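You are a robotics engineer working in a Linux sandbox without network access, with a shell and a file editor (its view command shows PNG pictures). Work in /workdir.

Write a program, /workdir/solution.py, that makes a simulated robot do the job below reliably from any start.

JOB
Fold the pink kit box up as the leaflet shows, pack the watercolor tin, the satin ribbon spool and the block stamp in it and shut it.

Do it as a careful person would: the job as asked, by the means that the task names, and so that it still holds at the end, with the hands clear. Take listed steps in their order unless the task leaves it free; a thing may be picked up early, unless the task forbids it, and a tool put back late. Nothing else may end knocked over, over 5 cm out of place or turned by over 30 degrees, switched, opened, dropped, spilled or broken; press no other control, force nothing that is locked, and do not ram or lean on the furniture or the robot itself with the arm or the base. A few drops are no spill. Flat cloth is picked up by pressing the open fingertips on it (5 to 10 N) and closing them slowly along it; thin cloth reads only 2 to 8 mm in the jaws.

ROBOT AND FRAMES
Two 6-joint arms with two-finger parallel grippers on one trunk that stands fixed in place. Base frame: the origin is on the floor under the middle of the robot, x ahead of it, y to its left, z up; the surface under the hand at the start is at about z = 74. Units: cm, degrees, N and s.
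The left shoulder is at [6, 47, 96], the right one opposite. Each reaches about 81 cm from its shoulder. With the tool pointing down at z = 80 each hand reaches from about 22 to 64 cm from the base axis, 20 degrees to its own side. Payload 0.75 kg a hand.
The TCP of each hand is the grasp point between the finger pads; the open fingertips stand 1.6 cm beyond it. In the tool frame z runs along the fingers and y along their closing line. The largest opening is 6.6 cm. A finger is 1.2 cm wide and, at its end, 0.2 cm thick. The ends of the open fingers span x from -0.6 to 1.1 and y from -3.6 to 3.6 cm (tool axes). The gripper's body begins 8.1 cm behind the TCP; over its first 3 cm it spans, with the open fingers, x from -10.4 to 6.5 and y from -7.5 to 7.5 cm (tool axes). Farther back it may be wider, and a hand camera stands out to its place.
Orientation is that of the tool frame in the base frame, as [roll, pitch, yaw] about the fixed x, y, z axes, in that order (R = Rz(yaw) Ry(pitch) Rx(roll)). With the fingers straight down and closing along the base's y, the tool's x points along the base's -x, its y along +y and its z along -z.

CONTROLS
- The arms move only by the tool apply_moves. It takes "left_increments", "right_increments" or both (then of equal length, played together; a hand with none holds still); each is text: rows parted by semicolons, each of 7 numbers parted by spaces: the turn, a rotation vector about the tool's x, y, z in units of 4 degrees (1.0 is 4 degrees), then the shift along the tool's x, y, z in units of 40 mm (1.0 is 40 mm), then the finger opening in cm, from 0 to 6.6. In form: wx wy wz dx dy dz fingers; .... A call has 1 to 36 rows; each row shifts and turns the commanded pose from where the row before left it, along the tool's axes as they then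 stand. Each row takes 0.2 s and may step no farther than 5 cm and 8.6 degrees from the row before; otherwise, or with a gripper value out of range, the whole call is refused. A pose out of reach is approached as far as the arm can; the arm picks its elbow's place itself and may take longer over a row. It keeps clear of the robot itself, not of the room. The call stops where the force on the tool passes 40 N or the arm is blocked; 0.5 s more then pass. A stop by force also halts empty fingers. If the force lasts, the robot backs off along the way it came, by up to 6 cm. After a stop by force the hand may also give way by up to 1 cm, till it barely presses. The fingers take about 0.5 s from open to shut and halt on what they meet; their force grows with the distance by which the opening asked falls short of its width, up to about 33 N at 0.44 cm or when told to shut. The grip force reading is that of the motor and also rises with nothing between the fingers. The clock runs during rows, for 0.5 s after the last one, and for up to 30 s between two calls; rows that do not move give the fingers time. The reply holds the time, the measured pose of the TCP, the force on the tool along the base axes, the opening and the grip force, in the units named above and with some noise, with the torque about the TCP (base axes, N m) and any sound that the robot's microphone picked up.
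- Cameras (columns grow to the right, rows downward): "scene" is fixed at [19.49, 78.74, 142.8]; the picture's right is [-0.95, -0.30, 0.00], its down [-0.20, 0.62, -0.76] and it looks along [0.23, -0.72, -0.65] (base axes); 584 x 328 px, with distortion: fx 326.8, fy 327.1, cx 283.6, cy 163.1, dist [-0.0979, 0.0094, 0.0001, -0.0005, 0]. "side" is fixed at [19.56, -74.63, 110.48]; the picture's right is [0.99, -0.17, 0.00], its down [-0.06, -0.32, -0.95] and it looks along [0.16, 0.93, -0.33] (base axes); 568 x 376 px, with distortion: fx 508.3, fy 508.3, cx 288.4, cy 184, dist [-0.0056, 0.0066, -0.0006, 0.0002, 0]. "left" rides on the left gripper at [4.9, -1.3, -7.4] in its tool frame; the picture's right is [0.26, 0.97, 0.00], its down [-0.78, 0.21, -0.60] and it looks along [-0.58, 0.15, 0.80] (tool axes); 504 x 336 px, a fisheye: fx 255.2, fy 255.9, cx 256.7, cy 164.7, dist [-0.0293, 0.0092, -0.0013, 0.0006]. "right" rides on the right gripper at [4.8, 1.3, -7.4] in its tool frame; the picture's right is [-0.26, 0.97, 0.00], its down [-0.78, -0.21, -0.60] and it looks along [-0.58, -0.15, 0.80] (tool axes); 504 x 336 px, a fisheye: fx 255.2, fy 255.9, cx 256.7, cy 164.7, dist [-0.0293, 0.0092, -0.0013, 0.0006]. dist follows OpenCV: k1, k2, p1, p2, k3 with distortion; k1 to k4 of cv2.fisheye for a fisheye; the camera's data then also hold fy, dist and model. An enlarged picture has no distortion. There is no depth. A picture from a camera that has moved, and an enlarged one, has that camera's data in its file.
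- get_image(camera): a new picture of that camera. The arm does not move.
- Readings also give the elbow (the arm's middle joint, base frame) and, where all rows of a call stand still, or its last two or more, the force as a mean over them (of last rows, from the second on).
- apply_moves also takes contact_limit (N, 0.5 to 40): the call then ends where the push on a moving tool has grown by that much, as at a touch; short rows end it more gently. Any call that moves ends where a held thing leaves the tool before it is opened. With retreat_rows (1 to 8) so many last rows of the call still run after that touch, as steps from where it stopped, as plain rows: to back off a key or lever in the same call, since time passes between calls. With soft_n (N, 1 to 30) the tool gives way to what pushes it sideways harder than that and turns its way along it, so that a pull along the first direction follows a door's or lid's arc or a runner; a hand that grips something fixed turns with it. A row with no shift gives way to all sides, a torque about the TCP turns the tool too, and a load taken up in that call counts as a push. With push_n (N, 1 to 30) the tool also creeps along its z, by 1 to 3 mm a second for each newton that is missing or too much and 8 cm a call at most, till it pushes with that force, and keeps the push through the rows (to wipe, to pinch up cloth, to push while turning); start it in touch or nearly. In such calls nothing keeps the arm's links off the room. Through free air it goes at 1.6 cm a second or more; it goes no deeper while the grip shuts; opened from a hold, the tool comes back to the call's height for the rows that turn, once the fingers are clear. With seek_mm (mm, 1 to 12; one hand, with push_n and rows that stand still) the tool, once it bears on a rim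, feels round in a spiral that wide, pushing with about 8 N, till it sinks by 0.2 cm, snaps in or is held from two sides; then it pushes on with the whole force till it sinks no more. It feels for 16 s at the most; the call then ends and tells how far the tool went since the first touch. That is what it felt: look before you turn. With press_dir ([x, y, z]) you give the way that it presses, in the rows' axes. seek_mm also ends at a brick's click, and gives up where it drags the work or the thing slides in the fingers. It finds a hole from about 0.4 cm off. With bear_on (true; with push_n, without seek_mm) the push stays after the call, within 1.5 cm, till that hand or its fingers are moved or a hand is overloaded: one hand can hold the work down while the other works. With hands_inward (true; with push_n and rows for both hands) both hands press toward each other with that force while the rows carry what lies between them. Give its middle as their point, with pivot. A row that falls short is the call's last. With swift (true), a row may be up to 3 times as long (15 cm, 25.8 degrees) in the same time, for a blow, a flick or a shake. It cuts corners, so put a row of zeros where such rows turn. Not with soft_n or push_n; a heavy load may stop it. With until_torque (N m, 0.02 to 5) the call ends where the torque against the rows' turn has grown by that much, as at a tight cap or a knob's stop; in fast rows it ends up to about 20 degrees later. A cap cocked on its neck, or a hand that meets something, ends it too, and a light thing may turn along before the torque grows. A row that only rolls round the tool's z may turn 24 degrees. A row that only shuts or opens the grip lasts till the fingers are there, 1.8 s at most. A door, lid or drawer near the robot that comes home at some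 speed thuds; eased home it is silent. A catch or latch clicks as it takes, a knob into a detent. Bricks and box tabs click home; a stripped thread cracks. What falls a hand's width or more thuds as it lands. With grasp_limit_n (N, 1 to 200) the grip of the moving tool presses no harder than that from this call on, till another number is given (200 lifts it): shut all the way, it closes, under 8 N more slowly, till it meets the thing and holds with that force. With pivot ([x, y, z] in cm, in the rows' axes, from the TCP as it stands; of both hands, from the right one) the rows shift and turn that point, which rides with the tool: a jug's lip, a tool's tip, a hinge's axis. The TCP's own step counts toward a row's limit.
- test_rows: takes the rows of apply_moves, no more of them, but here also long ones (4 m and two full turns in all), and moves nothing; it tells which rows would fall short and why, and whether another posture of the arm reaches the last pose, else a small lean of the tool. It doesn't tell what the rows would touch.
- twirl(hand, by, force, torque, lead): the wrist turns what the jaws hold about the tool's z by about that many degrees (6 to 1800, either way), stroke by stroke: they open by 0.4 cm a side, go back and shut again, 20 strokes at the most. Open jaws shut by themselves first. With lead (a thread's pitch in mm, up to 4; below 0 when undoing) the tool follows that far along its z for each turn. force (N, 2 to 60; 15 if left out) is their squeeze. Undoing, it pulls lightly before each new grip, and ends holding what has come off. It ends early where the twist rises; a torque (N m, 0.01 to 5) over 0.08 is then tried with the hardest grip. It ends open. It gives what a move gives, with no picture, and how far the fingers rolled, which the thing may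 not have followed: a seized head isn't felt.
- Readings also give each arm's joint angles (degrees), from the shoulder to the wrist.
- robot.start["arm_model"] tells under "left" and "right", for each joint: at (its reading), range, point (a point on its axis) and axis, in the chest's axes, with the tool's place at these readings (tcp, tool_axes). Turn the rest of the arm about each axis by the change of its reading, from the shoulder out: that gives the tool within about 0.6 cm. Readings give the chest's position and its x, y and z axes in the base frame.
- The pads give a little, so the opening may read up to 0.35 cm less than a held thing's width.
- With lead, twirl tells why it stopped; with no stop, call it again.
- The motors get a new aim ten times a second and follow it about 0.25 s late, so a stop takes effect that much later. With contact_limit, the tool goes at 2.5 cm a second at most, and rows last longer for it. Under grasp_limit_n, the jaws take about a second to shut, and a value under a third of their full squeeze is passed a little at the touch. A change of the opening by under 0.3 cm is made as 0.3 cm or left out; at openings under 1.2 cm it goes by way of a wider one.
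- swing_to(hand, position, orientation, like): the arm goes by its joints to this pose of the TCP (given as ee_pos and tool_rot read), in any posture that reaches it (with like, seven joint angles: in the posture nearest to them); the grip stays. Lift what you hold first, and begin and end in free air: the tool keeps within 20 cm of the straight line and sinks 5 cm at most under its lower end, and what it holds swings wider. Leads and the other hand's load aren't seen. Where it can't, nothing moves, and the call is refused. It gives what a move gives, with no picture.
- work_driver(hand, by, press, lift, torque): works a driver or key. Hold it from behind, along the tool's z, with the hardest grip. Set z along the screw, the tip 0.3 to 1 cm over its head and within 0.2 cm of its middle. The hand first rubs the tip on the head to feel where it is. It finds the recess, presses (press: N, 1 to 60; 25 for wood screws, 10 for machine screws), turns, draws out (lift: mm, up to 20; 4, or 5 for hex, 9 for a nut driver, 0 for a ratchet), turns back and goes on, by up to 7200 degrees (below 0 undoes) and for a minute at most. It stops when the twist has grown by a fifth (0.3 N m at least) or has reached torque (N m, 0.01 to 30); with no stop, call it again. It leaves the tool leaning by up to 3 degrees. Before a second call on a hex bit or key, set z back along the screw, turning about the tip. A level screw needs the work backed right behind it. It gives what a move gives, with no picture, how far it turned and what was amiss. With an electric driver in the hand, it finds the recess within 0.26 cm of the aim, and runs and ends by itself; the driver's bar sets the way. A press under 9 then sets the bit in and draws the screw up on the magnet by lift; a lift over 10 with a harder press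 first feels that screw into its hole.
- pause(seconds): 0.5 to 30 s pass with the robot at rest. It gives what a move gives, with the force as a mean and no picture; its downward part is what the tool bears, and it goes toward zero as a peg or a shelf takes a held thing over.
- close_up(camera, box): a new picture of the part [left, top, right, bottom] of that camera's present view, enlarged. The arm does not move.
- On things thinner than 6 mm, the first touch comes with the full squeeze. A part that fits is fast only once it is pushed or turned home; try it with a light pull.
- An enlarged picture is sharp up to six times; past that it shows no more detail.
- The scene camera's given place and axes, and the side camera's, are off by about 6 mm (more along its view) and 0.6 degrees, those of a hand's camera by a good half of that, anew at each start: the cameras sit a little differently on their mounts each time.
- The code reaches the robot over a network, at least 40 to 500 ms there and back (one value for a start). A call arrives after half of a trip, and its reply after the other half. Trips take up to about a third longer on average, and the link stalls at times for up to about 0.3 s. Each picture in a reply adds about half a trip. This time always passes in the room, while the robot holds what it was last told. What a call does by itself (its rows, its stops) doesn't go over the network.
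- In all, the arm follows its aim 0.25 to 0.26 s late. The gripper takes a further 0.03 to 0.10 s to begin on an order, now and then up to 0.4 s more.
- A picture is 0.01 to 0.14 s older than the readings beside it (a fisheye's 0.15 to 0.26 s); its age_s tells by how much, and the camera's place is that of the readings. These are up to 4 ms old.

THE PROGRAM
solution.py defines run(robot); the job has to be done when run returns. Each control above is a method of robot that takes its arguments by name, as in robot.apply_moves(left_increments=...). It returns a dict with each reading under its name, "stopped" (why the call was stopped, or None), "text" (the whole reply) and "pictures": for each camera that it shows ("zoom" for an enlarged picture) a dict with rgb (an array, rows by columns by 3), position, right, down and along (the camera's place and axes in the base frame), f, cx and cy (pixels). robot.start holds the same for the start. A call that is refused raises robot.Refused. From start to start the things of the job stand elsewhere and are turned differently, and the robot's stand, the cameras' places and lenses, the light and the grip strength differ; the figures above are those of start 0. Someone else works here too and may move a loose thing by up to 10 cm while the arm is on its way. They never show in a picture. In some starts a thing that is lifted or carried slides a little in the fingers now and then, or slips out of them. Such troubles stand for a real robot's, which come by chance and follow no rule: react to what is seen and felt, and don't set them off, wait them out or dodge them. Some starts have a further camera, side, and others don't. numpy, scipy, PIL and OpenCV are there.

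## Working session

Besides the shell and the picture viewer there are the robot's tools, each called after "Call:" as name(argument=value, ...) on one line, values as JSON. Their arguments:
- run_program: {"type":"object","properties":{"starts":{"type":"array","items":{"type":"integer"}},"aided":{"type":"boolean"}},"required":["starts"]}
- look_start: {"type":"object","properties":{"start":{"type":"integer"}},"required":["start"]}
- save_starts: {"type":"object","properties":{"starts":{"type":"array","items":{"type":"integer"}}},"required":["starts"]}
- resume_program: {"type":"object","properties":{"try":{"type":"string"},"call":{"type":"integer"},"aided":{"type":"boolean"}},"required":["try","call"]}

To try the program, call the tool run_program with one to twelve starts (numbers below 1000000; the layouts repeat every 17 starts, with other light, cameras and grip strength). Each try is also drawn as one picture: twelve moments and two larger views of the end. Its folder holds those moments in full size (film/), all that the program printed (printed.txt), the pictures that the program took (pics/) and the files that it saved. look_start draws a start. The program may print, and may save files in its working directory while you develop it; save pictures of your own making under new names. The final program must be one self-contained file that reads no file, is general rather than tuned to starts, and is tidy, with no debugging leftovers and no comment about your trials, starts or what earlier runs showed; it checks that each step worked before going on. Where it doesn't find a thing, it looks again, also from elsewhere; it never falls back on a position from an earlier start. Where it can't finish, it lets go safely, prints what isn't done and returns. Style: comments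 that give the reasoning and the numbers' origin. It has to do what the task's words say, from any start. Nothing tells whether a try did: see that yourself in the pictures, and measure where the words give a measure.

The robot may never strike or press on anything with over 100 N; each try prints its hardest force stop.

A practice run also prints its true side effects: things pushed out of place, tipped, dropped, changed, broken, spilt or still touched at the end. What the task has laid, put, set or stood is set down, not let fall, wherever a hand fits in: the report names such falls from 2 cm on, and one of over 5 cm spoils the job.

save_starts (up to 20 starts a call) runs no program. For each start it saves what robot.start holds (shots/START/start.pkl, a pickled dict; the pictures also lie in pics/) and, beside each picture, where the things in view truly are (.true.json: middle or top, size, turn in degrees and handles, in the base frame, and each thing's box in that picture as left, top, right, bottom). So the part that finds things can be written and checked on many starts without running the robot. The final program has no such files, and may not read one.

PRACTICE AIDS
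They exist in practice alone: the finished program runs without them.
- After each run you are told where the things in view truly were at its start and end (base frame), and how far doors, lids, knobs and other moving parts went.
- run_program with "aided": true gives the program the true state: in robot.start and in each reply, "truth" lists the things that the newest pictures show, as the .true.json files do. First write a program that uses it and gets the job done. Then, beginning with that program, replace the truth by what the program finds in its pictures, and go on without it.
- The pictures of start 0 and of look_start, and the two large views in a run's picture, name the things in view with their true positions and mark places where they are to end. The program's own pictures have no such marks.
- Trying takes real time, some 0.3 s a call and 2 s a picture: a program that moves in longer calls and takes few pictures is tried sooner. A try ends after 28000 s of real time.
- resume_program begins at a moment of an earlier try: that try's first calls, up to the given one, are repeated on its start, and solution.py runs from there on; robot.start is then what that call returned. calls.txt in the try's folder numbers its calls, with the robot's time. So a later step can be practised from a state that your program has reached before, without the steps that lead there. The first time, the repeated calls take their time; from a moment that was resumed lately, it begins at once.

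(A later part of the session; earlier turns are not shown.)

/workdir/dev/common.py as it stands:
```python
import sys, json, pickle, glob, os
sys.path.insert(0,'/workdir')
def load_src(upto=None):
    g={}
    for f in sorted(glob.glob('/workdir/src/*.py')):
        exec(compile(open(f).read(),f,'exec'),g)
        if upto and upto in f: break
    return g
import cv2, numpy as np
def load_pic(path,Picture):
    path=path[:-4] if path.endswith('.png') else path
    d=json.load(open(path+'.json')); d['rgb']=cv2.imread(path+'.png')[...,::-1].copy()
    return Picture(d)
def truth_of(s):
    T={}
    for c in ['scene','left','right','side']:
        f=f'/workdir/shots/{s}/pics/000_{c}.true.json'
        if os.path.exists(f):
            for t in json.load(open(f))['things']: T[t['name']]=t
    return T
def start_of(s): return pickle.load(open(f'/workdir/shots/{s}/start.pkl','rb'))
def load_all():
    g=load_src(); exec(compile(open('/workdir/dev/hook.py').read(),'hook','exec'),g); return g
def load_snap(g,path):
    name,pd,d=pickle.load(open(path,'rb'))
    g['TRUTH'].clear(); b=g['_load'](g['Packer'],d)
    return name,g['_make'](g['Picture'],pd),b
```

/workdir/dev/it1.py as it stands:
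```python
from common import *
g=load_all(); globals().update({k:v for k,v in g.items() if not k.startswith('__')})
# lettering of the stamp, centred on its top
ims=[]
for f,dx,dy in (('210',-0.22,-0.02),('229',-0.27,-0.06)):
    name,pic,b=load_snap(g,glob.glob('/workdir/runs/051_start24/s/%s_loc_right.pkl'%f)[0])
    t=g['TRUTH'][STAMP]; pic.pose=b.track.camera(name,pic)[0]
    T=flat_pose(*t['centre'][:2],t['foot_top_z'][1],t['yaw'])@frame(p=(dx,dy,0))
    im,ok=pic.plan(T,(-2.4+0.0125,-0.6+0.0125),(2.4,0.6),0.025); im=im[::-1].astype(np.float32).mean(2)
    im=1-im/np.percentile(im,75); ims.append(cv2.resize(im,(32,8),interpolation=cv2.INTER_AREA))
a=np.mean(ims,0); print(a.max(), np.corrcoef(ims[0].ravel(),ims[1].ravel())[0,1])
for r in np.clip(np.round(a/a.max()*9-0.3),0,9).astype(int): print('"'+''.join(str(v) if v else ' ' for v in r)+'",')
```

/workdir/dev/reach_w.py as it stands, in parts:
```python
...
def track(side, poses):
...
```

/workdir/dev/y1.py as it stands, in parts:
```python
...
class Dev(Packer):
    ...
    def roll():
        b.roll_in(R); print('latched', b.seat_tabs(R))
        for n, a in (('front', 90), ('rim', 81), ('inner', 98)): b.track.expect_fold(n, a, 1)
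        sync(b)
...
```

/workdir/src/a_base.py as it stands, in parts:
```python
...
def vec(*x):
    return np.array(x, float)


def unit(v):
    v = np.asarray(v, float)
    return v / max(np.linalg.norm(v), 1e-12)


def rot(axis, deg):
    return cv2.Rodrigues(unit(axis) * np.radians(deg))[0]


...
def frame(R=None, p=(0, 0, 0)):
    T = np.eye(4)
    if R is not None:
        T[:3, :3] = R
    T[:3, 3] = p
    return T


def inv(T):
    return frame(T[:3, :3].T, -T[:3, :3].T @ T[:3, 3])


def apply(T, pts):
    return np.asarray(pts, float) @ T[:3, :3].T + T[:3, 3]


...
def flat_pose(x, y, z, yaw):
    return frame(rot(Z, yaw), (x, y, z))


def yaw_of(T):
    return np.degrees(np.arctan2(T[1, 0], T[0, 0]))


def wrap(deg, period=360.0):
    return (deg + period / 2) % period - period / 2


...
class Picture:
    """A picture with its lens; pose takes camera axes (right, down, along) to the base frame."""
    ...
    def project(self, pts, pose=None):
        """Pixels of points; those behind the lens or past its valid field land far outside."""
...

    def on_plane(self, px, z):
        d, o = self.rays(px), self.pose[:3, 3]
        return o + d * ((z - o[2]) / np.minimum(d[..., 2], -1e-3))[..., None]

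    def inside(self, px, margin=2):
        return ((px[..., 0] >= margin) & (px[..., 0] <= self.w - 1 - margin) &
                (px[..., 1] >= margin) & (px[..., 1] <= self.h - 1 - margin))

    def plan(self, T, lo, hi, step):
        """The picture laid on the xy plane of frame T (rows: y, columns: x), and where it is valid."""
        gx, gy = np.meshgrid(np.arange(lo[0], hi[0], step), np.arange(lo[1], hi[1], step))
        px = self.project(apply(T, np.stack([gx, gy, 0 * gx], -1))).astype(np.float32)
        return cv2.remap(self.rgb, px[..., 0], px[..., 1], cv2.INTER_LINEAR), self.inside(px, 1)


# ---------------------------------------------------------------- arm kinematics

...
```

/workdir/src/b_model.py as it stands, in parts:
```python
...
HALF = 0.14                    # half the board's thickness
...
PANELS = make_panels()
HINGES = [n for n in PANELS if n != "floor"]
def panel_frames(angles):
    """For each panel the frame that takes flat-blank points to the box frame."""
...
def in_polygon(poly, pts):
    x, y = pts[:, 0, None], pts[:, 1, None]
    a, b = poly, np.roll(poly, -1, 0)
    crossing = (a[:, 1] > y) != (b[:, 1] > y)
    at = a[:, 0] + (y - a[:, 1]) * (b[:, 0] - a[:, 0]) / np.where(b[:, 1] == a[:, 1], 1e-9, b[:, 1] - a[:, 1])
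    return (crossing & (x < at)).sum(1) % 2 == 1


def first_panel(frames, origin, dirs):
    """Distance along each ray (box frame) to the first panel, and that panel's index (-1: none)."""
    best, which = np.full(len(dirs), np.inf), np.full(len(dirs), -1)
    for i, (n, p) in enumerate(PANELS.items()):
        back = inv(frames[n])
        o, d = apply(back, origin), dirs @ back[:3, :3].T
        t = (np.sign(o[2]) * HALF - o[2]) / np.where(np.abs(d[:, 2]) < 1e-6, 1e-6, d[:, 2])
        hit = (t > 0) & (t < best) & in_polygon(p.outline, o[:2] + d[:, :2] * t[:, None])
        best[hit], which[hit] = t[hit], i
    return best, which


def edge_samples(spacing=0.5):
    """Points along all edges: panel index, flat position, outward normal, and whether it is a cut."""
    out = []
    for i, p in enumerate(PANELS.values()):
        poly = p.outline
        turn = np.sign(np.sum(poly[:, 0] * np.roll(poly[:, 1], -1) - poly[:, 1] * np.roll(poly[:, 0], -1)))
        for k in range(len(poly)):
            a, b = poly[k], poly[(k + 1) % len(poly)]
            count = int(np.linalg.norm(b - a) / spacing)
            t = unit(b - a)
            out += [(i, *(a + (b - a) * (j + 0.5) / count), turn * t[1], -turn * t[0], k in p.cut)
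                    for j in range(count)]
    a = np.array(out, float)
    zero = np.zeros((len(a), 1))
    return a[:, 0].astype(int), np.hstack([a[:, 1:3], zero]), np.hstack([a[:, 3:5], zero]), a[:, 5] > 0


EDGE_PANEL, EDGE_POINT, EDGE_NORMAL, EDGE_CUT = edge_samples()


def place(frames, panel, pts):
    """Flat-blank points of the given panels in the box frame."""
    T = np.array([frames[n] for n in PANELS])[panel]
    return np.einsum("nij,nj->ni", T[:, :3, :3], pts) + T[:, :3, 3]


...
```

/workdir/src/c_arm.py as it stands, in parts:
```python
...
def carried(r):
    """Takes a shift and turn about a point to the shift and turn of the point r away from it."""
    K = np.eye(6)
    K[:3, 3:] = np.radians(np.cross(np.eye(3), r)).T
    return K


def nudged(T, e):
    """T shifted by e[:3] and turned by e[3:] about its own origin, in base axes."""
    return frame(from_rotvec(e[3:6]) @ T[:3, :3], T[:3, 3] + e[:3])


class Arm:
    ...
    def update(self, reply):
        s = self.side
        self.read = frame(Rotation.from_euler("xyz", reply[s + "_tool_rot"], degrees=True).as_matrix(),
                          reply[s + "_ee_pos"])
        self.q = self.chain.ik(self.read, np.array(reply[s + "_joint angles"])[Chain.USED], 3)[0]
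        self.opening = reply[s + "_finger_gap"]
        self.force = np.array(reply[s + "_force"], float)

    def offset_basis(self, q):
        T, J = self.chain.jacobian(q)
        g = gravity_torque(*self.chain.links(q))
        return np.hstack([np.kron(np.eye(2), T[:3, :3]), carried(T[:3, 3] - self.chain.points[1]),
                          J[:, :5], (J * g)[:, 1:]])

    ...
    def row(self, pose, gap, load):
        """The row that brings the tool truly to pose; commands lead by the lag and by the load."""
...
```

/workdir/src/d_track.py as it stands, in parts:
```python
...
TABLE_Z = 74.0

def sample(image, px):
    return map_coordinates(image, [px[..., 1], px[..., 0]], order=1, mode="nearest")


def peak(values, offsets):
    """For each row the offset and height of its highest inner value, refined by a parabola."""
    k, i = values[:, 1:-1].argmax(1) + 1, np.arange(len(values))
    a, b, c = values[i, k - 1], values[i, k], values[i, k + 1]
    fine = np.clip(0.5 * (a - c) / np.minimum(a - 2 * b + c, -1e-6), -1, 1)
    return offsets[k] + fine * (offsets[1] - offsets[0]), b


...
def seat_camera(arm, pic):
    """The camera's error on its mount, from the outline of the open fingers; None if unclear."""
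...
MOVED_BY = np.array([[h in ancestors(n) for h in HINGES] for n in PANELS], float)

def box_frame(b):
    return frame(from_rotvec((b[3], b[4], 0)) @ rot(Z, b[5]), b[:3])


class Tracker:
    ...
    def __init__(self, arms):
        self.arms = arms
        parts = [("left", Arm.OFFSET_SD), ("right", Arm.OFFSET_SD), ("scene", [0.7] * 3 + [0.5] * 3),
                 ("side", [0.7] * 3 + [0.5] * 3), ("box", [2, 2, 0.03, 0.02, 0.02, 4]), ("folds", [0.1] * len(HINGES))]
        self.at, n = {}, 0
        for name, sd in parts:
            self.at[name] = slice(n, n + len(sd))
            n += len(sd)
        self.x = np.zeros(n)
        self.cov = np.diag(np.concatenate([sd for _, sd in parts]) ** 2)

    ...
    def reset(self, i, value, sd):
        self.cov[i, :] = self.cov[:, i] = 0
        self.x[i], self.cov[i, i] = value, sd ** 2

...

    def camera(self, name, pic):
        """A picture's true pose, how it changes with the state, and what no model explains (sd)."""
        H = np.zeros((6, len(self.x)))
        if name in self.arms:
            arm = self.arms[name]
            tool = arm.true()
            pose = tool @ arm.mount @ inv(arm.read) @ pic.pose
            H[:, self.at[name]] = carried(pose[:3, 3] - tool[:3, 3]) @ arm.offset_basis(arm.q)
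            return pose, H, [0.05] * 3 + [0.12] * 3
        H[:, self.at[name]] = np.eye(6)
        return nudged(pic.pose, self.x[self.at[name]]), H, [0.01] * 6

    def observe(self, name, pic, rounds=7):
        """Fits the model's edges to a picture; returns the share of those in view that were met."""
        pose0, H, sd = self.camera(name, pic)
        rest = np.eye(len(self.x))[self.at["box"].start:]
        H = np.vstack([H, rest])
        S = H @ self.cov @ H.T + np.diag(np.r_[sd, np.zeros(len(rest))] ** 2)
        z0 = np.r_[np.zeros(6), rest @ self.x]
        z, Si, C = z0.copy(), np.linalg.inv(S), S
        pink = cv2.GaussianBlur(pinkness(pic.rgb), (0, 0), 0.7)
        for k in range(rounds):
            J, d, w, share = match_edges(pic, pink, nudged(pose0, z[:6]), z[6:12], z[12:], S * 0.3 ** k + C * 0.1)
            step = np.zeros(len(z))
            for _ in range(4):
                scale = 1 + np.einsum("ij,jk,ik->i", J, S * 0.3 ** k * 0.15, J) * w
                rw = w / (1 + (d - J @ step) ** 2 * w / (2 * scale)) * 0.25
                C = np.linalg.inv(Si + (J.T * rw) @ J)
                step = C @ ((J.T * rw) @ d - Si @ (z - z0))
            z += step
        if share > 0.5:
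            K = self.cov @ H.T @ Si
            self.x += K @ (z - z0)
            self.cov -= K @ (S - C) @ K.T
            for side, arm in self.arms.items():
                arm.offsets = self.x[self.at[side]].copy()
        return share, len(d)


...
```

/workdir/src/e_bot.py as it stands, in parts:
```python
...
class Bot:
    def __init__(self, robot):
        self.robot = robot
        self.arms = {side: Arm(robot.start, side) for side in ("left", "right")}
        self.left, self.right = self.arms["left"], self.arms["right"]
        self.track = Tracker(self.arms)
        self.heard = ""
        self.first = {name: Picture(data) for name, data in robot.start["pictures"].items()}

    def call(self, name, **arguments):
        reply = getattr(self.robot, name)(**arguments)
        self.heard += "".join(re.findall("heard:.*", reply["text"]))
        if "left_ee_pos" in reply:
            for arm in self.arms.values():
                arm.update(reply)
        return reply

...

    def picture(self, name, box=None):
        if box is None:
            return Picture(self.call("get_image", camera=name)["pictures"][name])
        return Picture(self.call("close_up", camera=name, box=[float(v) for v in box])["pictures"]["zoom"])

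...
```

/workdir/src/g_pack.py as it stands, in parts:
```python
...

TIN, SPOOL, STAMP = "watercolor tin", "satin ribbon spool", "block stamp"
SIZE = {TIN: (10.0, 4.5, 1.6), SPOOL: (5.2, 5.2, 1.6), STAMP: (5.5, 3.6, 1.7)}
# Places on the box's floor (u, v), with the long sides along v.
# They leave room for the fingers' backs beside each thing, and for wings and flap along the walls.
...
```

```bash
cd /workdir && sed -i 's|im=1-im/np.percentile(im,75)|im=1-im/cv2.blur(cv2.morphologyEx(im,cv2.MORPH_CLOSE,np.ones((25,25))),(15,15))|' dev/it1.py && cd dev && python3 it1.py
cd /workdir && python3 - <<'E'
s=open('src/d_track.py').read()
a=s.index('    def observe(self'); 
s=s[:a]+'''    def place_box(self, pose, cm, deg):
        i = self.at["box"].start
        for k, value, sd in ((0, pose[0, 3], cm), (1, pose[1, 3], cm), (5, yaw_of(pose), deg)):
            self.reset(i + k, value, sd)

    def observe(self, view, rounds=6):
        """Fits the model's edges to a view; returns the share of those in sight that were met."""
        pose0, H, sd = self.camera(view)
        rest = np.eye(len(self.x))[self.at["box"].start:]
        H = np.vstack([H, rest])
        S = H @ self.cov @ H.T + np.diag(np.r_[sd, np.zeros(len(rest))] ** 2)
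        z0 = np.r_[np.zeros(6), rest @ self.x]
        z, Si, C = z0.copy(), np.linalg.inv(S), S
        for k in range(rounds):
            wide = S * 0.25 ** k        # the search narrows as the fit settles
            edges = Edges(view, nudged(pose0, z[:6]), box_frame(z[6:12]), dict(zip(HINGES, z[12:])))
            J, d, w, share = edges.match(wide + 0.1 * C)
            scale, step = 1 + 0.15 * np.einsum("ij,jk,ik->i", J, wide, J) * w, np.zeros(len(z))
            for _ in range(4):
                # Cauchy weights; neighbours share their errors, so each counts as a quarter.
                rw = w / (1 + (d - J @ step) ** 2 * w / (2 * scale)) * 0.25
                C = np.linalg.inv(Si + (J.T * rw) @ J)
                step = C @ ((J.T * rw) @ d - Si @ (z - z0))
            z += step
        if share > 0.5:
            K = self.cov @ H.T @ Si
            self.x += K @ (z - z0)
            self.cov -= K @ (S - C) @ K.T
            for side, arm in self.arms.items():
                arm.offsets = self.x[self.at[side]].copy()
        return share

    def support(self, views, name, angles):
        """For each of these angles of one fold, how many of the edges that it moves are met, and
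        how many are in sight."""
        counts = np.zeros((len(angles), 2))
        for view in views:
            pose = self.camera(view)[0]
            for i, angle in enumerate(angles):
                counts[i] += Edges(view, pose, self.box, dict(self.angles, **{name: angle}), name).count()
        return counts.T

    def search(self, view, near=None):
        """Where on the table the box's outline covers most pink and has least around it: pose, score."""
        pose, step, lo = self.camera(view)[0], 0.5, vec(-15, -55)
        plane = frame(p=(0, 0, TABLE_Z + 2 * HALF))
        tint = np.clip((view.tint - view.limit) / view.limit, -1, 1) * ~view.robot
        tint, seen = view.plan(tint.astype(np.float32), pose, plane, lo, (105, 95), step)
        tint, best = tint * seen, (None, 0)
        frames = panel_frames(self.angles)
        at = self.box[:3, 3] if near else vec(42, 15, TABLE_Z)
        for yaw in yaw_of(self.box) + np.arange(-near, near + 1, 2) if near else np.arange(-180, 180, 4):
            shape = np.zeros((160, 160), np.uint8)
            for n, p in PANELS.items():
                rays = apply(flat_pose(*at, yaw) @ frames[n], np.c_[p.outline, 0 * p.outline[:, 0]]) - pose[:3, 3]
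                cast = pose[:3, 3] + rays * (plane[2, 3] - pose[2, 3]) / np.minimum(rays[:, 2:], -1)
                cv2.fillPoly(shape, [np.round(((cast - at)[:, :2] / step + 80) * 8).astype(np.int32)], 1, shift=3)
            template = 2.0 * shape - cv2.dilate(shape, np.ones((13, 13)))
            fit = cv2.matchTemplate(tint, template.astype(np.float32), cv2.TM_CCORR) / np.abs(template).sum()
            _, score, _, corner = cv2.minMaxLoc(fit)
            if score > best[1]:
                best = flat_pose(*lo + (vec(*corner) + 80) * step, TABLE_Z + HALF, yaw), score
        return best
'''
a=s.index('    def camera(self'); b=s.index('    def place_box')
s=s[:a]+'''    def camera(self, view):
        """A view's true pose, how it changes with the state, and what no model explains (sd)."""
        H, at = np.zeros((6, len(self.x))), self.at[view.name]
        if view.name in self.arms:
            tool = nudged(view.read, view.basis @ self.x[at])
            pose = tool @ self.arms[view.name].mount @ inv(view.read) @ view.pose
            H[:, at] = carried(pose[:3, 3] - tool[:3, 3]) @ view.basis
            return pose, H, [0.05] * 3 + [0.12] * 3
        H[:, at] = np.eye(6)
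        return nudged(view.pose, self.x[at]), H, [0.01] * 6

'''+s[b:]
a=s.index('def box_frame')
s=s[:a]+'''class View(Picture):
    """A picture with its camera's name, the arm's posture, and what is pink or robot in it."""

    def __init__(self, data, name, arm=None):
        super().__init__(data)
        self.name = name
        if arm:
            self.read, self.basis = arm.read, arm.offset_basis(arm.q)
        self.classify()

    def classify(self):
        rgb = cv2.GaussianBlur(self.rgb.astype(np.float32), (0, 0), 0.7)
        bright = rgb.max(2)
        level = np.percentile(bright, 85)
        # Magenta against green: near 0 for wood, grey and black, and linear in a blur's mix.
        self.pink = (rgb[..., 0] + rgb[..., 2]) / 2 - rgb[..., 1]
        smooth = cv2.GaussianBlur(rgb, (0, 0), 1.5)
        dark = (bright < 0.3 * level) | ((bright < 0.6 * level) & (np.ptp(smooth, axis=2) < 0.25 * bright))
        self.robot = cv2.dilate(cv2.morphologyEx(dark.astype(np.uint8), cv2.MORPH_OPEN, np.ones((7, 7))), np.ones((5, 5))) > 0
        wood = (smooth[..., 1] - smooth[..., 2] > 0.13 * bright) & ~self.robot
        tint = self.pink / (bright + 20)
        self.tint = tint - (np.median(tint[wood]) if wood.mean() > 0.02 else -0.03)     # the table's is 0
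        self.limit = 0.085

    def plan(self, image, pose, T, lo, hi, step):
        """An image of this view laid on the xy plane of frame T (rows: y), and where that is in sight."""
        gx, gy = np.meshgrid(np.arange(lo[0], hi[0], step), np.arange(lo[1], hi[1], step))
        px = self.project(apply(T, np.stack([gx, gy, 0 * gx], -1)), pose).astype(np.float32)
        return cv2.remap(image, px[..., 0], px[..., 1], cv2.INTER_LINEAR), self.inside(px, 1)


class Edges:
    """The places in a view where, by the model, pink ends: at a cut edge or at a fold's skyline."""

    def __init__(self, view, pose, box, angles, only=None):
        self.view, self.pose, self.box, self.frames = view, pose, box, panel_frames(angles)
        keep = MOVED_BY[EDGE_PANEL, HINGES.index(only)] > 0 if only else EDGE_PANEL >= 0
        panel, face = EDGE_PANEL[keep], EDGE_FACE[keep]
        R = np.array([(box @ self.frames[n])[:3, :3] for n in PANELS])[panel]
        out, normal = np.einsum("nij,nj->ni", R, EDGE_NORMAL[keep]), R[:, :, 2]
        W = apply(box, place(self.frames, panel, EDGE_POINT[keep]))
        sight = W - pose[:3, 3]
        distance = np.linalg.norm(sight, axis=1)
        sight /= distance[:, None]
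        across = np.cross(np.cross(out, normal), sight)
        across /= np.maximum(np.linalg.norm(across, axis=1, keepdims=True), 1e-6)
        # The bare edge of the board isn't pink: where it shows, both its sides are ends of pink.
        bare = (face != 0) & ((out * sight).sum(1) < 0)
        way = np.where(bare[:, None], -face[:, None] * normal, out)
        across *= np.sign((across * way).sum(1))[:, None]
        W += HALF * np.where((face == 0)[:, None], across, face[:, None] * normal)
        px = view.project(W, pose)
        moves = np.stack([view.project(W + 0.02 * a, pose) - px for a in np.eye(3)], 1) / 0.02
        t = np.einsum("nij,ni->nj", moves, np.cross(out, normal))
        n = np.c_[t[:, 1], -t[:, 0]] / np.maximum(np.linalg.norm(t, axis=1, keepdims=True), 1e-9)
        n *= np.sign(np.einsum("nij,ni,nj->n", moves, across, n))[:, None]
        g = np.einsum("nij,nj->ni", moves, n)       # pixels across the edge for a cm
        width = 2 * HALF * np.abs((g * normal).sum(1)) * bare
        ok = view.inside(px, 4) & ((face * (normal * sight).sum(1) <= 0) | (width > 2))
        i = np.flatnonzero(ok)
        scale = np.linalg.norm(g[i], axis=1)

        def depth(d):
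            rays = view.rays(px[i] + n[i] * d[:, None], inv(box) @ pose)
            return first_panel(self.frames, apply(inv(box), pose[:3, 3]), rays)
        inner = depth(-np.maximum(2.5, np.where(face[i] == 0, 0.3, 0.08) * scale))
        outer = depth(np.maximum(2.5, 0.1 * scale))
        ok[i] = np.isfinite(inner) & (inner > distance[i] - 1) & (
            np.isinf(outer) | ((width[i] > 2.5) & (outer > distance[i] - 1)))
        ok &= ~view.robot[tuple(np.clip(px[:, ::-1], 0, (view.h - 1, view.w - 1)).astype(int).T)]
        self.panel, self.W, self.px, self.n, self.g = panel[ok], W[ok], px[ok], n[ok], g[ok]
        self.sd = np.hypot(0.4, 0.03 * np.linalg.norm(self.g, axis=1))

    def find(self, reach):
        """For each place the offset (pixels) of the best end of pink within reach, and if there is one."""
        most = np.ceil(reach.max(initial=3)) + 3
        s = np.arange(-most, most + 0.01, 0.5)
        q = self.px[:, None] + self.n[:, None] * s[:, None]
        pink, tint, free = (sample(im, q) for im in (self.view.pink, self.view.tint, ~self.view.robot))
        end = (tint[:, :-8] > self.view.limit) & (tint[:, 8:] < 0.7 * tint[:, :-8]) & free[:, 4:-4]
        off = s[4:-4] / reach[:, None]
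        drop = pink[:, 2:-6] - pink[:, 6:-2]
        i = np.arange(len(drop))
        k = (drop * end * (np.abs(off) <= 1) * (1 - 0.6 * off ** 2))[:, 1:-1].argmax(1) + 1
        near = np.clip(k[:, None] + np.arange(-2, 3), 0, drop.shape[1] - 1)
        d, height = peak(drop[i[:, None], near], np.arange(-1, 1.1, 0.5))
        return s[4:-4][k] + d, end[i, k] & (np.abs(off[i, k]) <= 1) & (height > 4)

    def count(self):
        return self.find(1 + 4 * self.sd)[1].sum(), len(self.px)

    def match(self, cov):
        """Offsets of the edges found, with their weights and their change with camera, box and folds."""
        def turned(point):
            return np.radians(np.cross(self.W - point, self.g))
        hinges = [(self.box @ self.frames[h], PANELS[h]) for h in HINGES]
        folds = np.array([turned(apply(T, p.hinge)) @ (T[:3, :3] @ p.axis) for T, p in hinges]).T
        J = np.hstack([-self.g, -turned(self.pose[:3, 3]), self.g, turned(self.box[:3, 3]), folds * MOVED_BY[self.panel]])
        d, found = self.find(np.clip(2.5 * np.sqrt(np.einsum("ij,jk,ik->i", J, cov, J)) + 3 * self.sd + 1, 0, 45))
        share = np.sum(found & (np.abs(d) < 3 * self.sd)) / max(len(d), 12)
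        return J[found], d[found], self.sd[found] ** -2, share


'''+s[a:]
s=s.replace('''def sample(image, px):
    return map_coordinates(image, [px[..., 1], px[..., 0]], order=1, mode="nearest")''','''def sample(image, px):
    return map_coordinates(image, [px[..., 1], px[..., 0]], order=int(image.dtype != bool), mode="nearest")''')
s=s.replace('''("folds", [0.1] * len(HINGES))''','''("folds", [0.1] * len(HINGES))''')
open('src/d_track.py','w').write(s)

s=open('src/a_base.py').read()
a=s.index('    def on_plane'); b=s.index('    def inside'); s=s[:a]+s[b:]
a=s.index('    def plan('); b=s.index('# ---------------------------------------------------------------- arm kin'); s=s[:a].rstrip()+'\n\n\n'+s[b:]
open('src/a_base.py','w').write(s)

s=open('src/b_model.py').read()
a=s.index('def first_panel')
s=s[:a]+'''def first_panel(frames, origin, dirs):
    """Distance along each ray (box frame) to the first panel; infinite where it meets none."""
    best = np.full(len(dirs), np.inf)
    for n, p in PANELS.items():
        back = inv(frames[n])
        o, d = apply(back, origin), dirs @ back[:3, :3].T
        t = (np.sign(o[2]) * HALF - o[2]) / np.where(np.abs(d[:, 2]) < 1e-6, 1e-6, d[:, 2])
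        hit = (t > 0) & (t < best) & in_polygon(p.outline, o[:2] + d[:, :2] * t[:, None])
        best[hit] = t[hit]
    return best


def edge_samples(spacing=0.5):
    """Points along all edges: panel index, flat position, outward normal, and face (a cut edge
    has an entry for each of its two faces, -1 and 1; a crease has one, 0)."""
    out = []
    for i, p in enumerate(PANELS.values()):
        poly = p.outline
        turn = np.sign(np.sum(poly[:, 0] * np.roll(poly[:, 1], -1) - poly[:, 1] * np.roll(poly[:, 0], -1)))
        for k in range(len(poly)):
            a, b = poly[k], poly[(k + 1) % len(poly)]
            count = int(np.linalg.norm(b - a) / spacing)
            t = unit(b - a)
            out += [(i, *(a + (b - a) * (j + 0.5) / count), 0, turn * t[1], -turn * t[0], 0, face)
                    for j in range(count) for face in ((-1, 1) if k in p.cut else (0,))]
    a = np.array(out, float)
    return a[:, 0].astype(int), a[:, 1:4], a[:, 4:7], a[:, 7]


EDGE_PANEL, EDGE_POINT, EDGE_NORMAL, EDGE_FACE = edge_samples()


def place(frames, panel, pts):
    """Flat-blank points of the given panels in the box frame."""
    T = np.array([frames[n] for n in PANELS])[panel]
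    return np.einsum("nij,nj->ni", T[:, :3, :3], pts) + T[:, :3, 3]
'''
open('src/b_model.py','w').write(s)

s=open('src/e_bot.py').read()
s=s.replace('''{name: Picture(data) for name, data in robot.start["pictures"].items()}''','''{name: View(data, name, self.arms.get(name)) for name, data in robot.start["pictures"].items()}''')
a=s.index('    def picture(')
s=s[:a]+'''    def picture(self, name):
        return View(self.call("get_image", camera=name)["pictures"][name], name, self.arms.get(name))

    def zoom(self, name, points):
        """An enlarged picture of a fixed camera that holds these points."""
        full = self.first[name]
        px = full.project(points)
        lo = np.clip(px.min(0) - 4, 0, (full.w - 20, full.h - 20))
        box = [float(v) for v in (*lo, *np.clip(px.max(0) + 4, lo + 19, (full.w, full.h)))]
        return View(self.call("close_up", camera=name, box=box)["pictures"]["zoom"], name)
'''
open('src/e_bot.py','w').write(s)
E
cat > dev/v0.py <<'E'
from common import *
import time
g=load_src(); globals().update({k:v for k,v in g.items() if not k.startswith('__')})
np.set_printoptions(precision=2,suppress=True,linewidth=200)
class R: pass
for s in range(17):
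    R.start=start_of(s); T=truth_of(s)['pink kit box']; b=Bot(R); t0=time.time()
    for side,a in b.arms.items(): a.mount=seat_camera(a,b.first[side])
    o=[]; res={n:b.track.search(v) for n,v in b.first.items()}
    for n,(p,sc) in res.items(): o.append('%s %.2f (%.1f %.1f %.0f)'%(n[:2],sc,p[0,3]-T['centre'][0],p[1,3]-T['centre'][1],wrap(yaw_of(p)-T['yaw'])) if p is not None else n+' -')
    p=max(res.values(),key=lambda r:r[1])[0]; b.track.x[b.track.at['box']][2]=74.14; b.track.place_box(p,2,4)
    t1=time.time(); sh=[b.track.observe(b.first[n]) for n in ('scene','side','left','right')]
    p=b.track.box
    print(s,' '.join(o),np.array(sh),'err %.2f %.2f %.1f'%(p[0,3]-T['centre'][0],p[1,3]-T['centre'][1],wrap(yaw_of(p)-T['yaw'])),'%.1fs %.1fs'%(t1-t0,time.time()-t1))
E
cd dev && python3 v0.py
```

```text
0.44318047 0.940130786489426
"                               1",
" 22 43 211 25     12           1",
" 44 2612362351    35   2 1 1 1  ",
" 442 5355945784   53  564525564 ",
" 578263635 6754   61 3545655854 ",
" 77565344628351  173346626735311",
" 21 31112423 2    442142 22 3311",
"                               1",
0 sc 0.81 (-0.3 -0.3 0) ri 0.39 (-0.8 1.2 0) le 0.73 (0.7 0.2 0) si 0.84 (-0.3 2.7 0) [0.99 1.   0.99 0.99] err -0.24 0.16 0.1 0.9s 0.2s
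1 sc 0.82 (-0.3 -0.9 1) ri 0.28 (-2.3 -0.4 5) le 0.59 (0.7 1.6 1) si 0.78 (0.7 2.1 1) [0.99 1.   0.99 0.99] err -0.09 -0.22 0.4 0.9s 0.2s
2 sc 0.75 (0.1 -1.3 0) ri 0.36 (-0.4 -1.3 0) le 0.48 (0.1 0.2 -4) si 0.87 (0.6 1.2 0) [0.99 0.99 1.   1.  ] err 0.33 -0.45 -0.4 0.9s 0.2s
3 sc 0.88 (0.2 -0.7 -2) ri 0.38 (-2.8 -1.7 6) le 0.75 (-1.3 1.3 2) si 0.80 (0.2 0.8 -2) [0.99 1.   0.99 1.  ] err -0.01 -0.05 0.0 0.9s 0.2s
4 sc 0.67 (0.0 -1.1 1) ri 0.32 (1.0 2.9 -3) le 0.62 (1.0 2.4 -3) si 0.79 (0.5 0.4 1) [0.96 0.96 0.99 0.98] err -0.02 -0.07 -0.2 0.9s 0.2s
5 sc 0.82 (0.0 1.5 -1) ri 0.31 (0.0 0.0 -1) le 0.71 (1.0 3.5 -1) si 0.83 (0.0 1.5 -1) [0.98 0.98 0.99 1.  ] err -0.40 0.45 0.3 0.9s 0.2s
6 sc 0.84 (0.0 0.2 -2) ri 0.27 (-0.5 -6.3 -138) le 0.70 (-0.5 3.7 -2) si 0.81 (0.0 0.2 2) [0.99 0.94 0.98 0.98] err 0.20 -0.16 0.0 0.9s 0.2s
7 sc 0.78 (0.0 -0.4 -2) ri 0.36 (2.0 -0.4 -2) le 0.73 (-0.5 2.6 2) si 0.83 (1.0 3.1 -2) [0.99 0.95 0.99 1.  ] err 0.31 -0.07 -0.2 0.9s 0.2s
8 sc 0.81 (-0.2 0.0 -1) ri 0.34 (-1.7 0.0 7) le 0.65 (-1.7 -2.5 -1) si 0.82 (-1.2 0.5 -1) [0.99 0.99 0.99 0.94] err -0.53 -0.09 -0.1 0.9s 0.2s
9 sc 0.86 (0.0 -0.6 -2) ri 0.24 (-1.5 0.9 2) le 0.57 (0.0 0.4 2) si 0.75 (0.0 2.9 -2) [0.98 0.96 0.96 0.92] err -0.32 -0.17 -0.5 0.9s 0.2s
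10 sc 0.79 (-1.2 1.3 2) ri 0.15 (-1.7 -2.2 2) le 0.59 (-1.7 -0.7 -2) si 0.81 (-0.2 -0.2 2) [0.98 0.98 0.98 0.98] err -0.05 0.41 0.5 0.9s 0.2s
11 sc 0.84 (0.2 -0.1 -2) ri 0.29 (-0.8 -0.1 2) le 0.60 (0.2 0.9 -2) si 0.70 (0.2 0.4 2) [1.   0.97 0.99 0.99] err -0.25 -0.42 -0.1 0.9s 0.2s
12 sc 0.79 (1.2 -0.6 2) ri 0.15 (-5.3 -11.1 102) le 0.68 (-3.3 -0.1 2) si 0.82 (-0.3 -0.6 2) [0.99 0.98 0.99 1.  ] err 0.02 0.03 0.4 0.9s 0.2s
13 sc 0.83 (0.2 -1.3 1) ri 0.29 (2.2 -2.8 -3) le 0.68 (-2.3 0.2 -3) si 0.77 (0.7 2.2 1) [0.99 0.98 1.   0.96] err 0.22 -0.53 -0.5 0.9s 0.2s
14 sc 0.80 (0.8 0.0 0) ri 0.28 (1.3 -1.5 0) le 0.67 (1.8 -0.5 0) si 0.76 (-0.2 -0.5 0) [0.99 0.96 0.98 0.97] err -0.29 0.10 0.4 0.9s 0.2s
15 sc 0.89 (-0.7 -1.1 0) ri 0.27 (-0.7 -1.1 4) le 0.64 (0.8 -1.1 -8) si 0.83 (-0.7 0.4 0) [0.99 0.99 1.   0.95] err -0.94 -0.07 0.2 0.9s 0.2s
16 sc 0.78 (1.4 -1.2 -1) ri 0.29 (0.4 -0.2 -1) le 0.65 (1.4 1.8 3) si 0.75 (-1.1 -1.2 -1) [0.99 0.98 0.99 0.98] err 0.46 -0.40 -0.1 0.9s 0.2s
```

```bash
cd /workdir && cat > src/d_without_things.tmp <<'E'
E
rm src/d_without_things.tmp; cat > src/d_usual_things.py <<'E'


# ---------------------------------------------------------------- finding the things to pack

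TIN, SPOOL, STAMP = "watercolor tin", "satin ribbon spool", "block stamp"
SIZE = {TIN: (10.0, 4.5, 1.6), SPOOL: (5.2, 5.2, 1.6), STAMP: (5.5, 3.6, 1.7)}
# The stamp has the table's colour, so it is known by its lettering: ink from 0 to 9, in cells of 1.5 mm.
LETTERING = (" 22 43 211 25     12            ",
             " 44 2612362351    35   2 1 1 1  ",
             " 442 5355945784   53  564525564 ",
             " 578263635 6754   61 3545655854 ",
             " 77565344628351  173346626735311",
             " 21 31112423 2    442142 22 3311")


def top_print(name, step):
    """The print on a thing's top, less a rim of 2 mm, with step cm to a pixel (rows: its y)."""
    w, h = (2 * int((size / 2 - 0.2) / step) + 1 for size in SIZE[name][:2])
    x, y = np.meshgrid((np.arange(3 * w) - 1.5 * w + 0.5) * step / 3, (np.arange(3 * h) - 1.5 * h + 0.5) * step / 3)
    im = np.empty((*x.shape, 3), np.float32)
    if name == TIN:
        im[:] = 220, 205, 180
        im[(np.abs(x) < 4.05) & (np.abs(y - 1.07) < 0.38)] = 135, 125, 105
        paints = (170, 32, 25), (215, 105, 30), (222, 185, 40), (55, 130, 55), (35, 130, 130), (55, 80, 165)
        for i, paint in enumerate(paints):
            im[np.hypot(x - 1.45 * (i - 2.5), y + 0.9) < 0.6] = paint
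    elif name == SPOOL:
        im[:] = 150, 120, 140
        for radius, colour in ((2.6, (115, 65, 145)), (1.72, (225, 215, 200)), (0.9, (180, 170, 160))):
            im[np.hypot(x, y) < radius] = colour
    else:
        ink = np.array([[float(c) for c in row.replace(" ", "0")] for row in LETTERING])
        im[:] = 200 - 10 * map_coordinates(ink, [2.5 - y / 0.15, 15.5 + x / 0.15], order=1)[..., None]
    return cv2.resize(im, (w, h), interpolation=cv2.INTER_AREA)


def match_print(name, view, pose, centre, radius, yaws, step):
    """The best match of a thing's print within radius of centre, a point on its top: (score, pose)."""
    template = cv2.GaussianBlur(top_print(name, step), (0, 0), 0.8)
    h, w = template.shape[:2]
    half = (int((radius + SIZE[name][0] / 2) / step) + 0.5) * step
    px_size = np.linalg.norm(centre - pose[:3, 3]) / view.f[0]
    layers = np.dstack([cv2.GaussianBlur(view.rgb.astype(np.float32), (0, 0), max(0.5 * step / px_size, 0.3)),
                        np.where(view.robot, np.nan, view.tint)]).astype(np.float32)
    plan, seen = view.plan(layers, pose, frame(p=centre), (step / 2 - half,) * 2, (half, half), step)
    plan = np.dstack([plan[..., :3], np.nan_to_num(plan[..., 3]), seen & np.isfinite(plan[..., 3])]).astype(np.float32)
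    mid, best = (len(plan) - 1) / 2, (0, None)
    for yaw in yaws:
        turn = cv2.getRotationMatrix2D((mid, mid), float(yaw), 1)
        rgb, rest = (cv2.warpAffine(np.ascontiguousarray(part), turn, plan.shape[:2]) for part in np.split(plan, [3], 2))
        fit = cv2.matchTemplate(rgb, template, cv2.TM_CCOEFF_NORMED)
        inner = np.s_[h // 2:-(h // 2), w // 2:-(w // 2)]
        mean, (tint, seen) = cv2.blur(rgb, (w, h))[inner], np.moveaxis(cv2.blur(rest, (w, h))[inner], 2, 0)
        contrast = np.sqrt(np.maximum(cv2.blur(rgb[..., 1] ** 2, (w, h))[inner] - mean[..., 1] ** 2, 0)) / (mean[..., 1] + 1)
        # A match takes no heed of contrast or mean colour, so wood grain and slots are ruled out by these.
        fit *= (seen > 0.9) & (contrast > 0.015)
        if name == STAMP:
            fit *= (contrast < 0.14) & (tint < 0.07) & (mean[..., 1] - mean[..., 2] > 0.08 * mean[..., 0])
        elif name == SPOOL:
            fit *= (contrast > 0.12) & (tint > 0.04)
        _, score, _, corner = cv2.minMaxLoc(fit)
        if score > best[0]:
            shift = rot(Z, yaw) @ vec(corner[0] + w // 2 - mid, corner[1] + h // 2 - mid, 0) * step
            best = score, flat_pose(*centre + shift - SIZE[name][2] * Z, yaw)
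    return best


def find_thing(name, view, pose, foot, radius):
    """A thing's score and pose in a view, looked for within radius of foot: coarsely, then finely."""
    up = SIZE[name][2] * Z
    round_one = name == SPOOL
    score, found = match_print(name, view, pose, foot + up, radius, [0] if round_one else range(0, 360, 10), 0.22)
    if found is None:
        return 0, None
    yaws = [0] if round_one else yaw_of(found) + np.arange(-9, 9.1, 1.5)
    return max(match_print(name, view, pose, found[:3, 3] + up, 0.6, yaws + turned, 0.07) + ()
               for turned in [np.zeros(1)]) if True else None
E
python3 - <<'E'
s=open('/workdir/src/d_usual_things.py').read()
a=s.index('    return max(match_print(name, view, pose, found')
s=s[:a]+'''    return match_print(name, view, pose, found[:3, 3] + up, 0.6, yaws, 0.07)
'''
open('/workdir/src/d_usual_things.py','w').write(s)
s=open('/workdir/src/g_pack.py').read()
a=s.index('TIN, SPOOL, STAMP ='); b=s.index("# Places on the box")
open('/workdir/src/g_pack.py','w').write(s[:a]+s[b:])
E
mv src/d_usual_things.py src/d_x_things.py; ls src
cat > dev/v1.py <<'E'
from common import *
import time
g=load_src(); globals().update({k:v for k,v in g.items() if not k.startswith('__')})
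np.set_printoptions(precision=2,suppress=True,linewidth=200)
class R: pass
for s in range(17):
    R.start=start_of(s); TT=truth_of(s); b=Bot(R)
    for side,a in b.arms.items(): a.mount=seat_camera(a,b.first[side])
    p=max((b.track.search(v) for v in b.first.values()),key=lambda r:r[1])[0]; b.track.x[b.track.at['box']][2]=74.14; b.track.place_box(p,2,4)
    for n in ('scene','side','left','right'): b.track.observe(b.first[n])
    o=[]; t0=time.time()
    for name in SIZE:
        t=TT[name]; w=name.split()[-1]
        for n in ('right','left','scene','side'):
            v=b.first[n]; sc,p=find_thing(name,v,b.track.camera(v)[0],vec(48,-10,74),34)
            e=9 if p is None else np.linalg.norm(p[:2,3]-t['centre'][:2])
            w+=' %.2f'%sc+('(%.1f,%d)'%(e,wrap(yaw_of(p)-t['yaw'],180)*(name!=SPOOL)) if e<3 else '!' if sc else '')
        o.append(w)
    print(s,' | '.join(o),'%.0fs'%(time.time()-t0))
E
cd dev && python3 v1.py
```

```text
a_base.py
b_model.py
c_arm.py
d_track.py
d_x_things.py
e_bot.py
f_fold.py
g_pack.py
0 tin 0.78(0.4,1) 0.92(0.4,0) 0.82(0.3,1) 0.92(0.4,0) | spool 0.90(0.5,0) 0.52! 0.78(0.4,0) 0.89(0.4,0) | stamp 0.72! 0.63! 0.72! 0.93(0.5,0) 7s
1 tin 0.90(0.2,0) 0.92(0.1,0) 0.47! 0.92(0.1,0) | spool 0.90(0.1,0) 0.40! 0.80(0.3,0) 0.90(0.1,0) | stamp 0.66! 0.78! 0.70! 0.78! 7s
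2 tin 0.93(0.3,0) 0.38! 0.72(0.6,0) 0.94(0.3,1) | spool 0.93(0.4,0) 0.41! 0.79(0.5,0) 0.87(0.3,0) | stamp 0.65! 0.56! 0.79(0.6,1) 0.91(0.3,0) 7s
3 tin 0.94(0.2,0) 0.94(0.1,0) 0.85(0.1,0) 0.92(0.1,0) | spool 0.89(0.1,0) 0.40! 0.80(0.0,0) 0.90(0.1,0) | stamp 0.94(0.2,0) 0.78! 0.79! 0.92(0.2,0) 7s
4 tin 0.93(0.3,-1) 0.92(0.2,-1) 0.89(0.4,-1) 0.70(0.4,0) | spool 0.93(0.1,0) 0.84(0.2,0) 0.86(0.3,0) 0.77(0.3,0) | stamp 0.93(0.4,0) 0.83! 0.81(0.4,0) 0.82! 7s
5 tin 0.93(0.7,0) 0.92(0.7,0) 0.75(0.5,0) 0.90(0.6,0) | spool 0.26! 0.45! 0.81(0.7,0) 0.87(0.8,0) | stamp 0.66! 0.61! 0.67! 0.85(0.9,1) 7s
6 tin 0.90(0.2,0) 0.77(0.3,0) 0.79(0.4,0) 0.86(0.1,0) | spool 0.93(0.3,0) 0.46! 0.80(0.5,0) 0.85(0.3,0) | stamp 0.78! 0.82! 0.79! 0.71! 7s
7 tin 0.43! 0.38! 0.74(0.4,0) 0.89(0.3,0) | spool 0.94(0.3,0) 0.90(0.2,0) 0.81(0.3,0) 0.89(0.3,0) | stamp 0.91(0.3,0) 0.80! 0.74(0.4,0) 0.90(0.2,0) 7s
8 tin 0.84(1.0,1) 0.38! 0.43! 0.93(0.4,1) | spool 0.90(0.8,0) 0.41! 0.84(0.4,0) 0.88(0.4,0) | stamp 0.61! 0.80! 0.82! 0.91(0.3,1) 7s
9 tin 0.81(0.1,-1) 0.87(0.2,0) 0.78(0.3,0) 0.90(0.3,0) | spool 0.33! 0.40! 0.81(0.3,0) 0.86(0.3,0) | stamp 0.71! 0.82! 0.77! 0.00 7s
10 tin 0.48(1.6,0) 0.42! 0.69(0.5,1) 0.93(0.7,0) | spool 0.45(1.0,0) 0.39! 0.81(0.5,0) 0.89(0.6,0) | stamp 0.74! 0.81! 0.78! 0.92(0.7,0) 7s
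11 tin 0.95(0.5,0) 0.93(0.5,0) 0.45! 0.89(0.5,0) | spool 0.88(0.5,0) 0.41! 0.80(0.7,0) 0.86(0.7,0) | stamp 0.89(0.4,0) 0.82! 0.81! 0.81! 7s
12 tin 0.43! 0.93(0.3,0) 0.82(0.1,0) 0.93(0.3,0) | spool 0.94(0.2,0) 0.89(0.2,0) 0.81(0.1,0) 0.90(0.3,0) | stamp 0.71! 0.80! 0.71(0.1,0) 0.93(0.3,0) 7s
13 tin 0.82(0.3,0) 0.88(0.3,0) 0.85(0.4,0) 0.85(0.2,0) | spool 0.91(0.5,0) 0.27! 0.83(0.4,0) 0.91(0.3,0) | stamp 0.87(0.9,-1) 0.66! 0.70! 0.90(0.5,-1) 7s
14 tin 0.91(0.5,0) 0.39! 0.79(0.3,0) 0.88(0.4,-1) | spool 0.88(0.6,0) 0.41! 0.77(0.2,0) 0.90(0.4,0) | stamp 0.65! 0.81! 0.72! 0.92(0.4,0) 7s
15 tin 0.41(1.6,0) 0.90(0.5,0) 0.78(0.8,0) 0.92(0.5,0) | spool 0.28! 0.41! 0.82(0.9,0) 0.89(0.6,0) | stamp 0.75! 0.83! 0.82! 0.88(0.6,0) 7s
16 tin 0.91(0.5,-1) 0.44! 0.86(0.4,0) 0.87(0.4,0) | spool 0.84(0.4,0) 0.46! 0.82(0.4,0) 0.81(0.4,0) | stamp 0.91(0.2,0) 0.82! 0.83! 0.69! 7s
```

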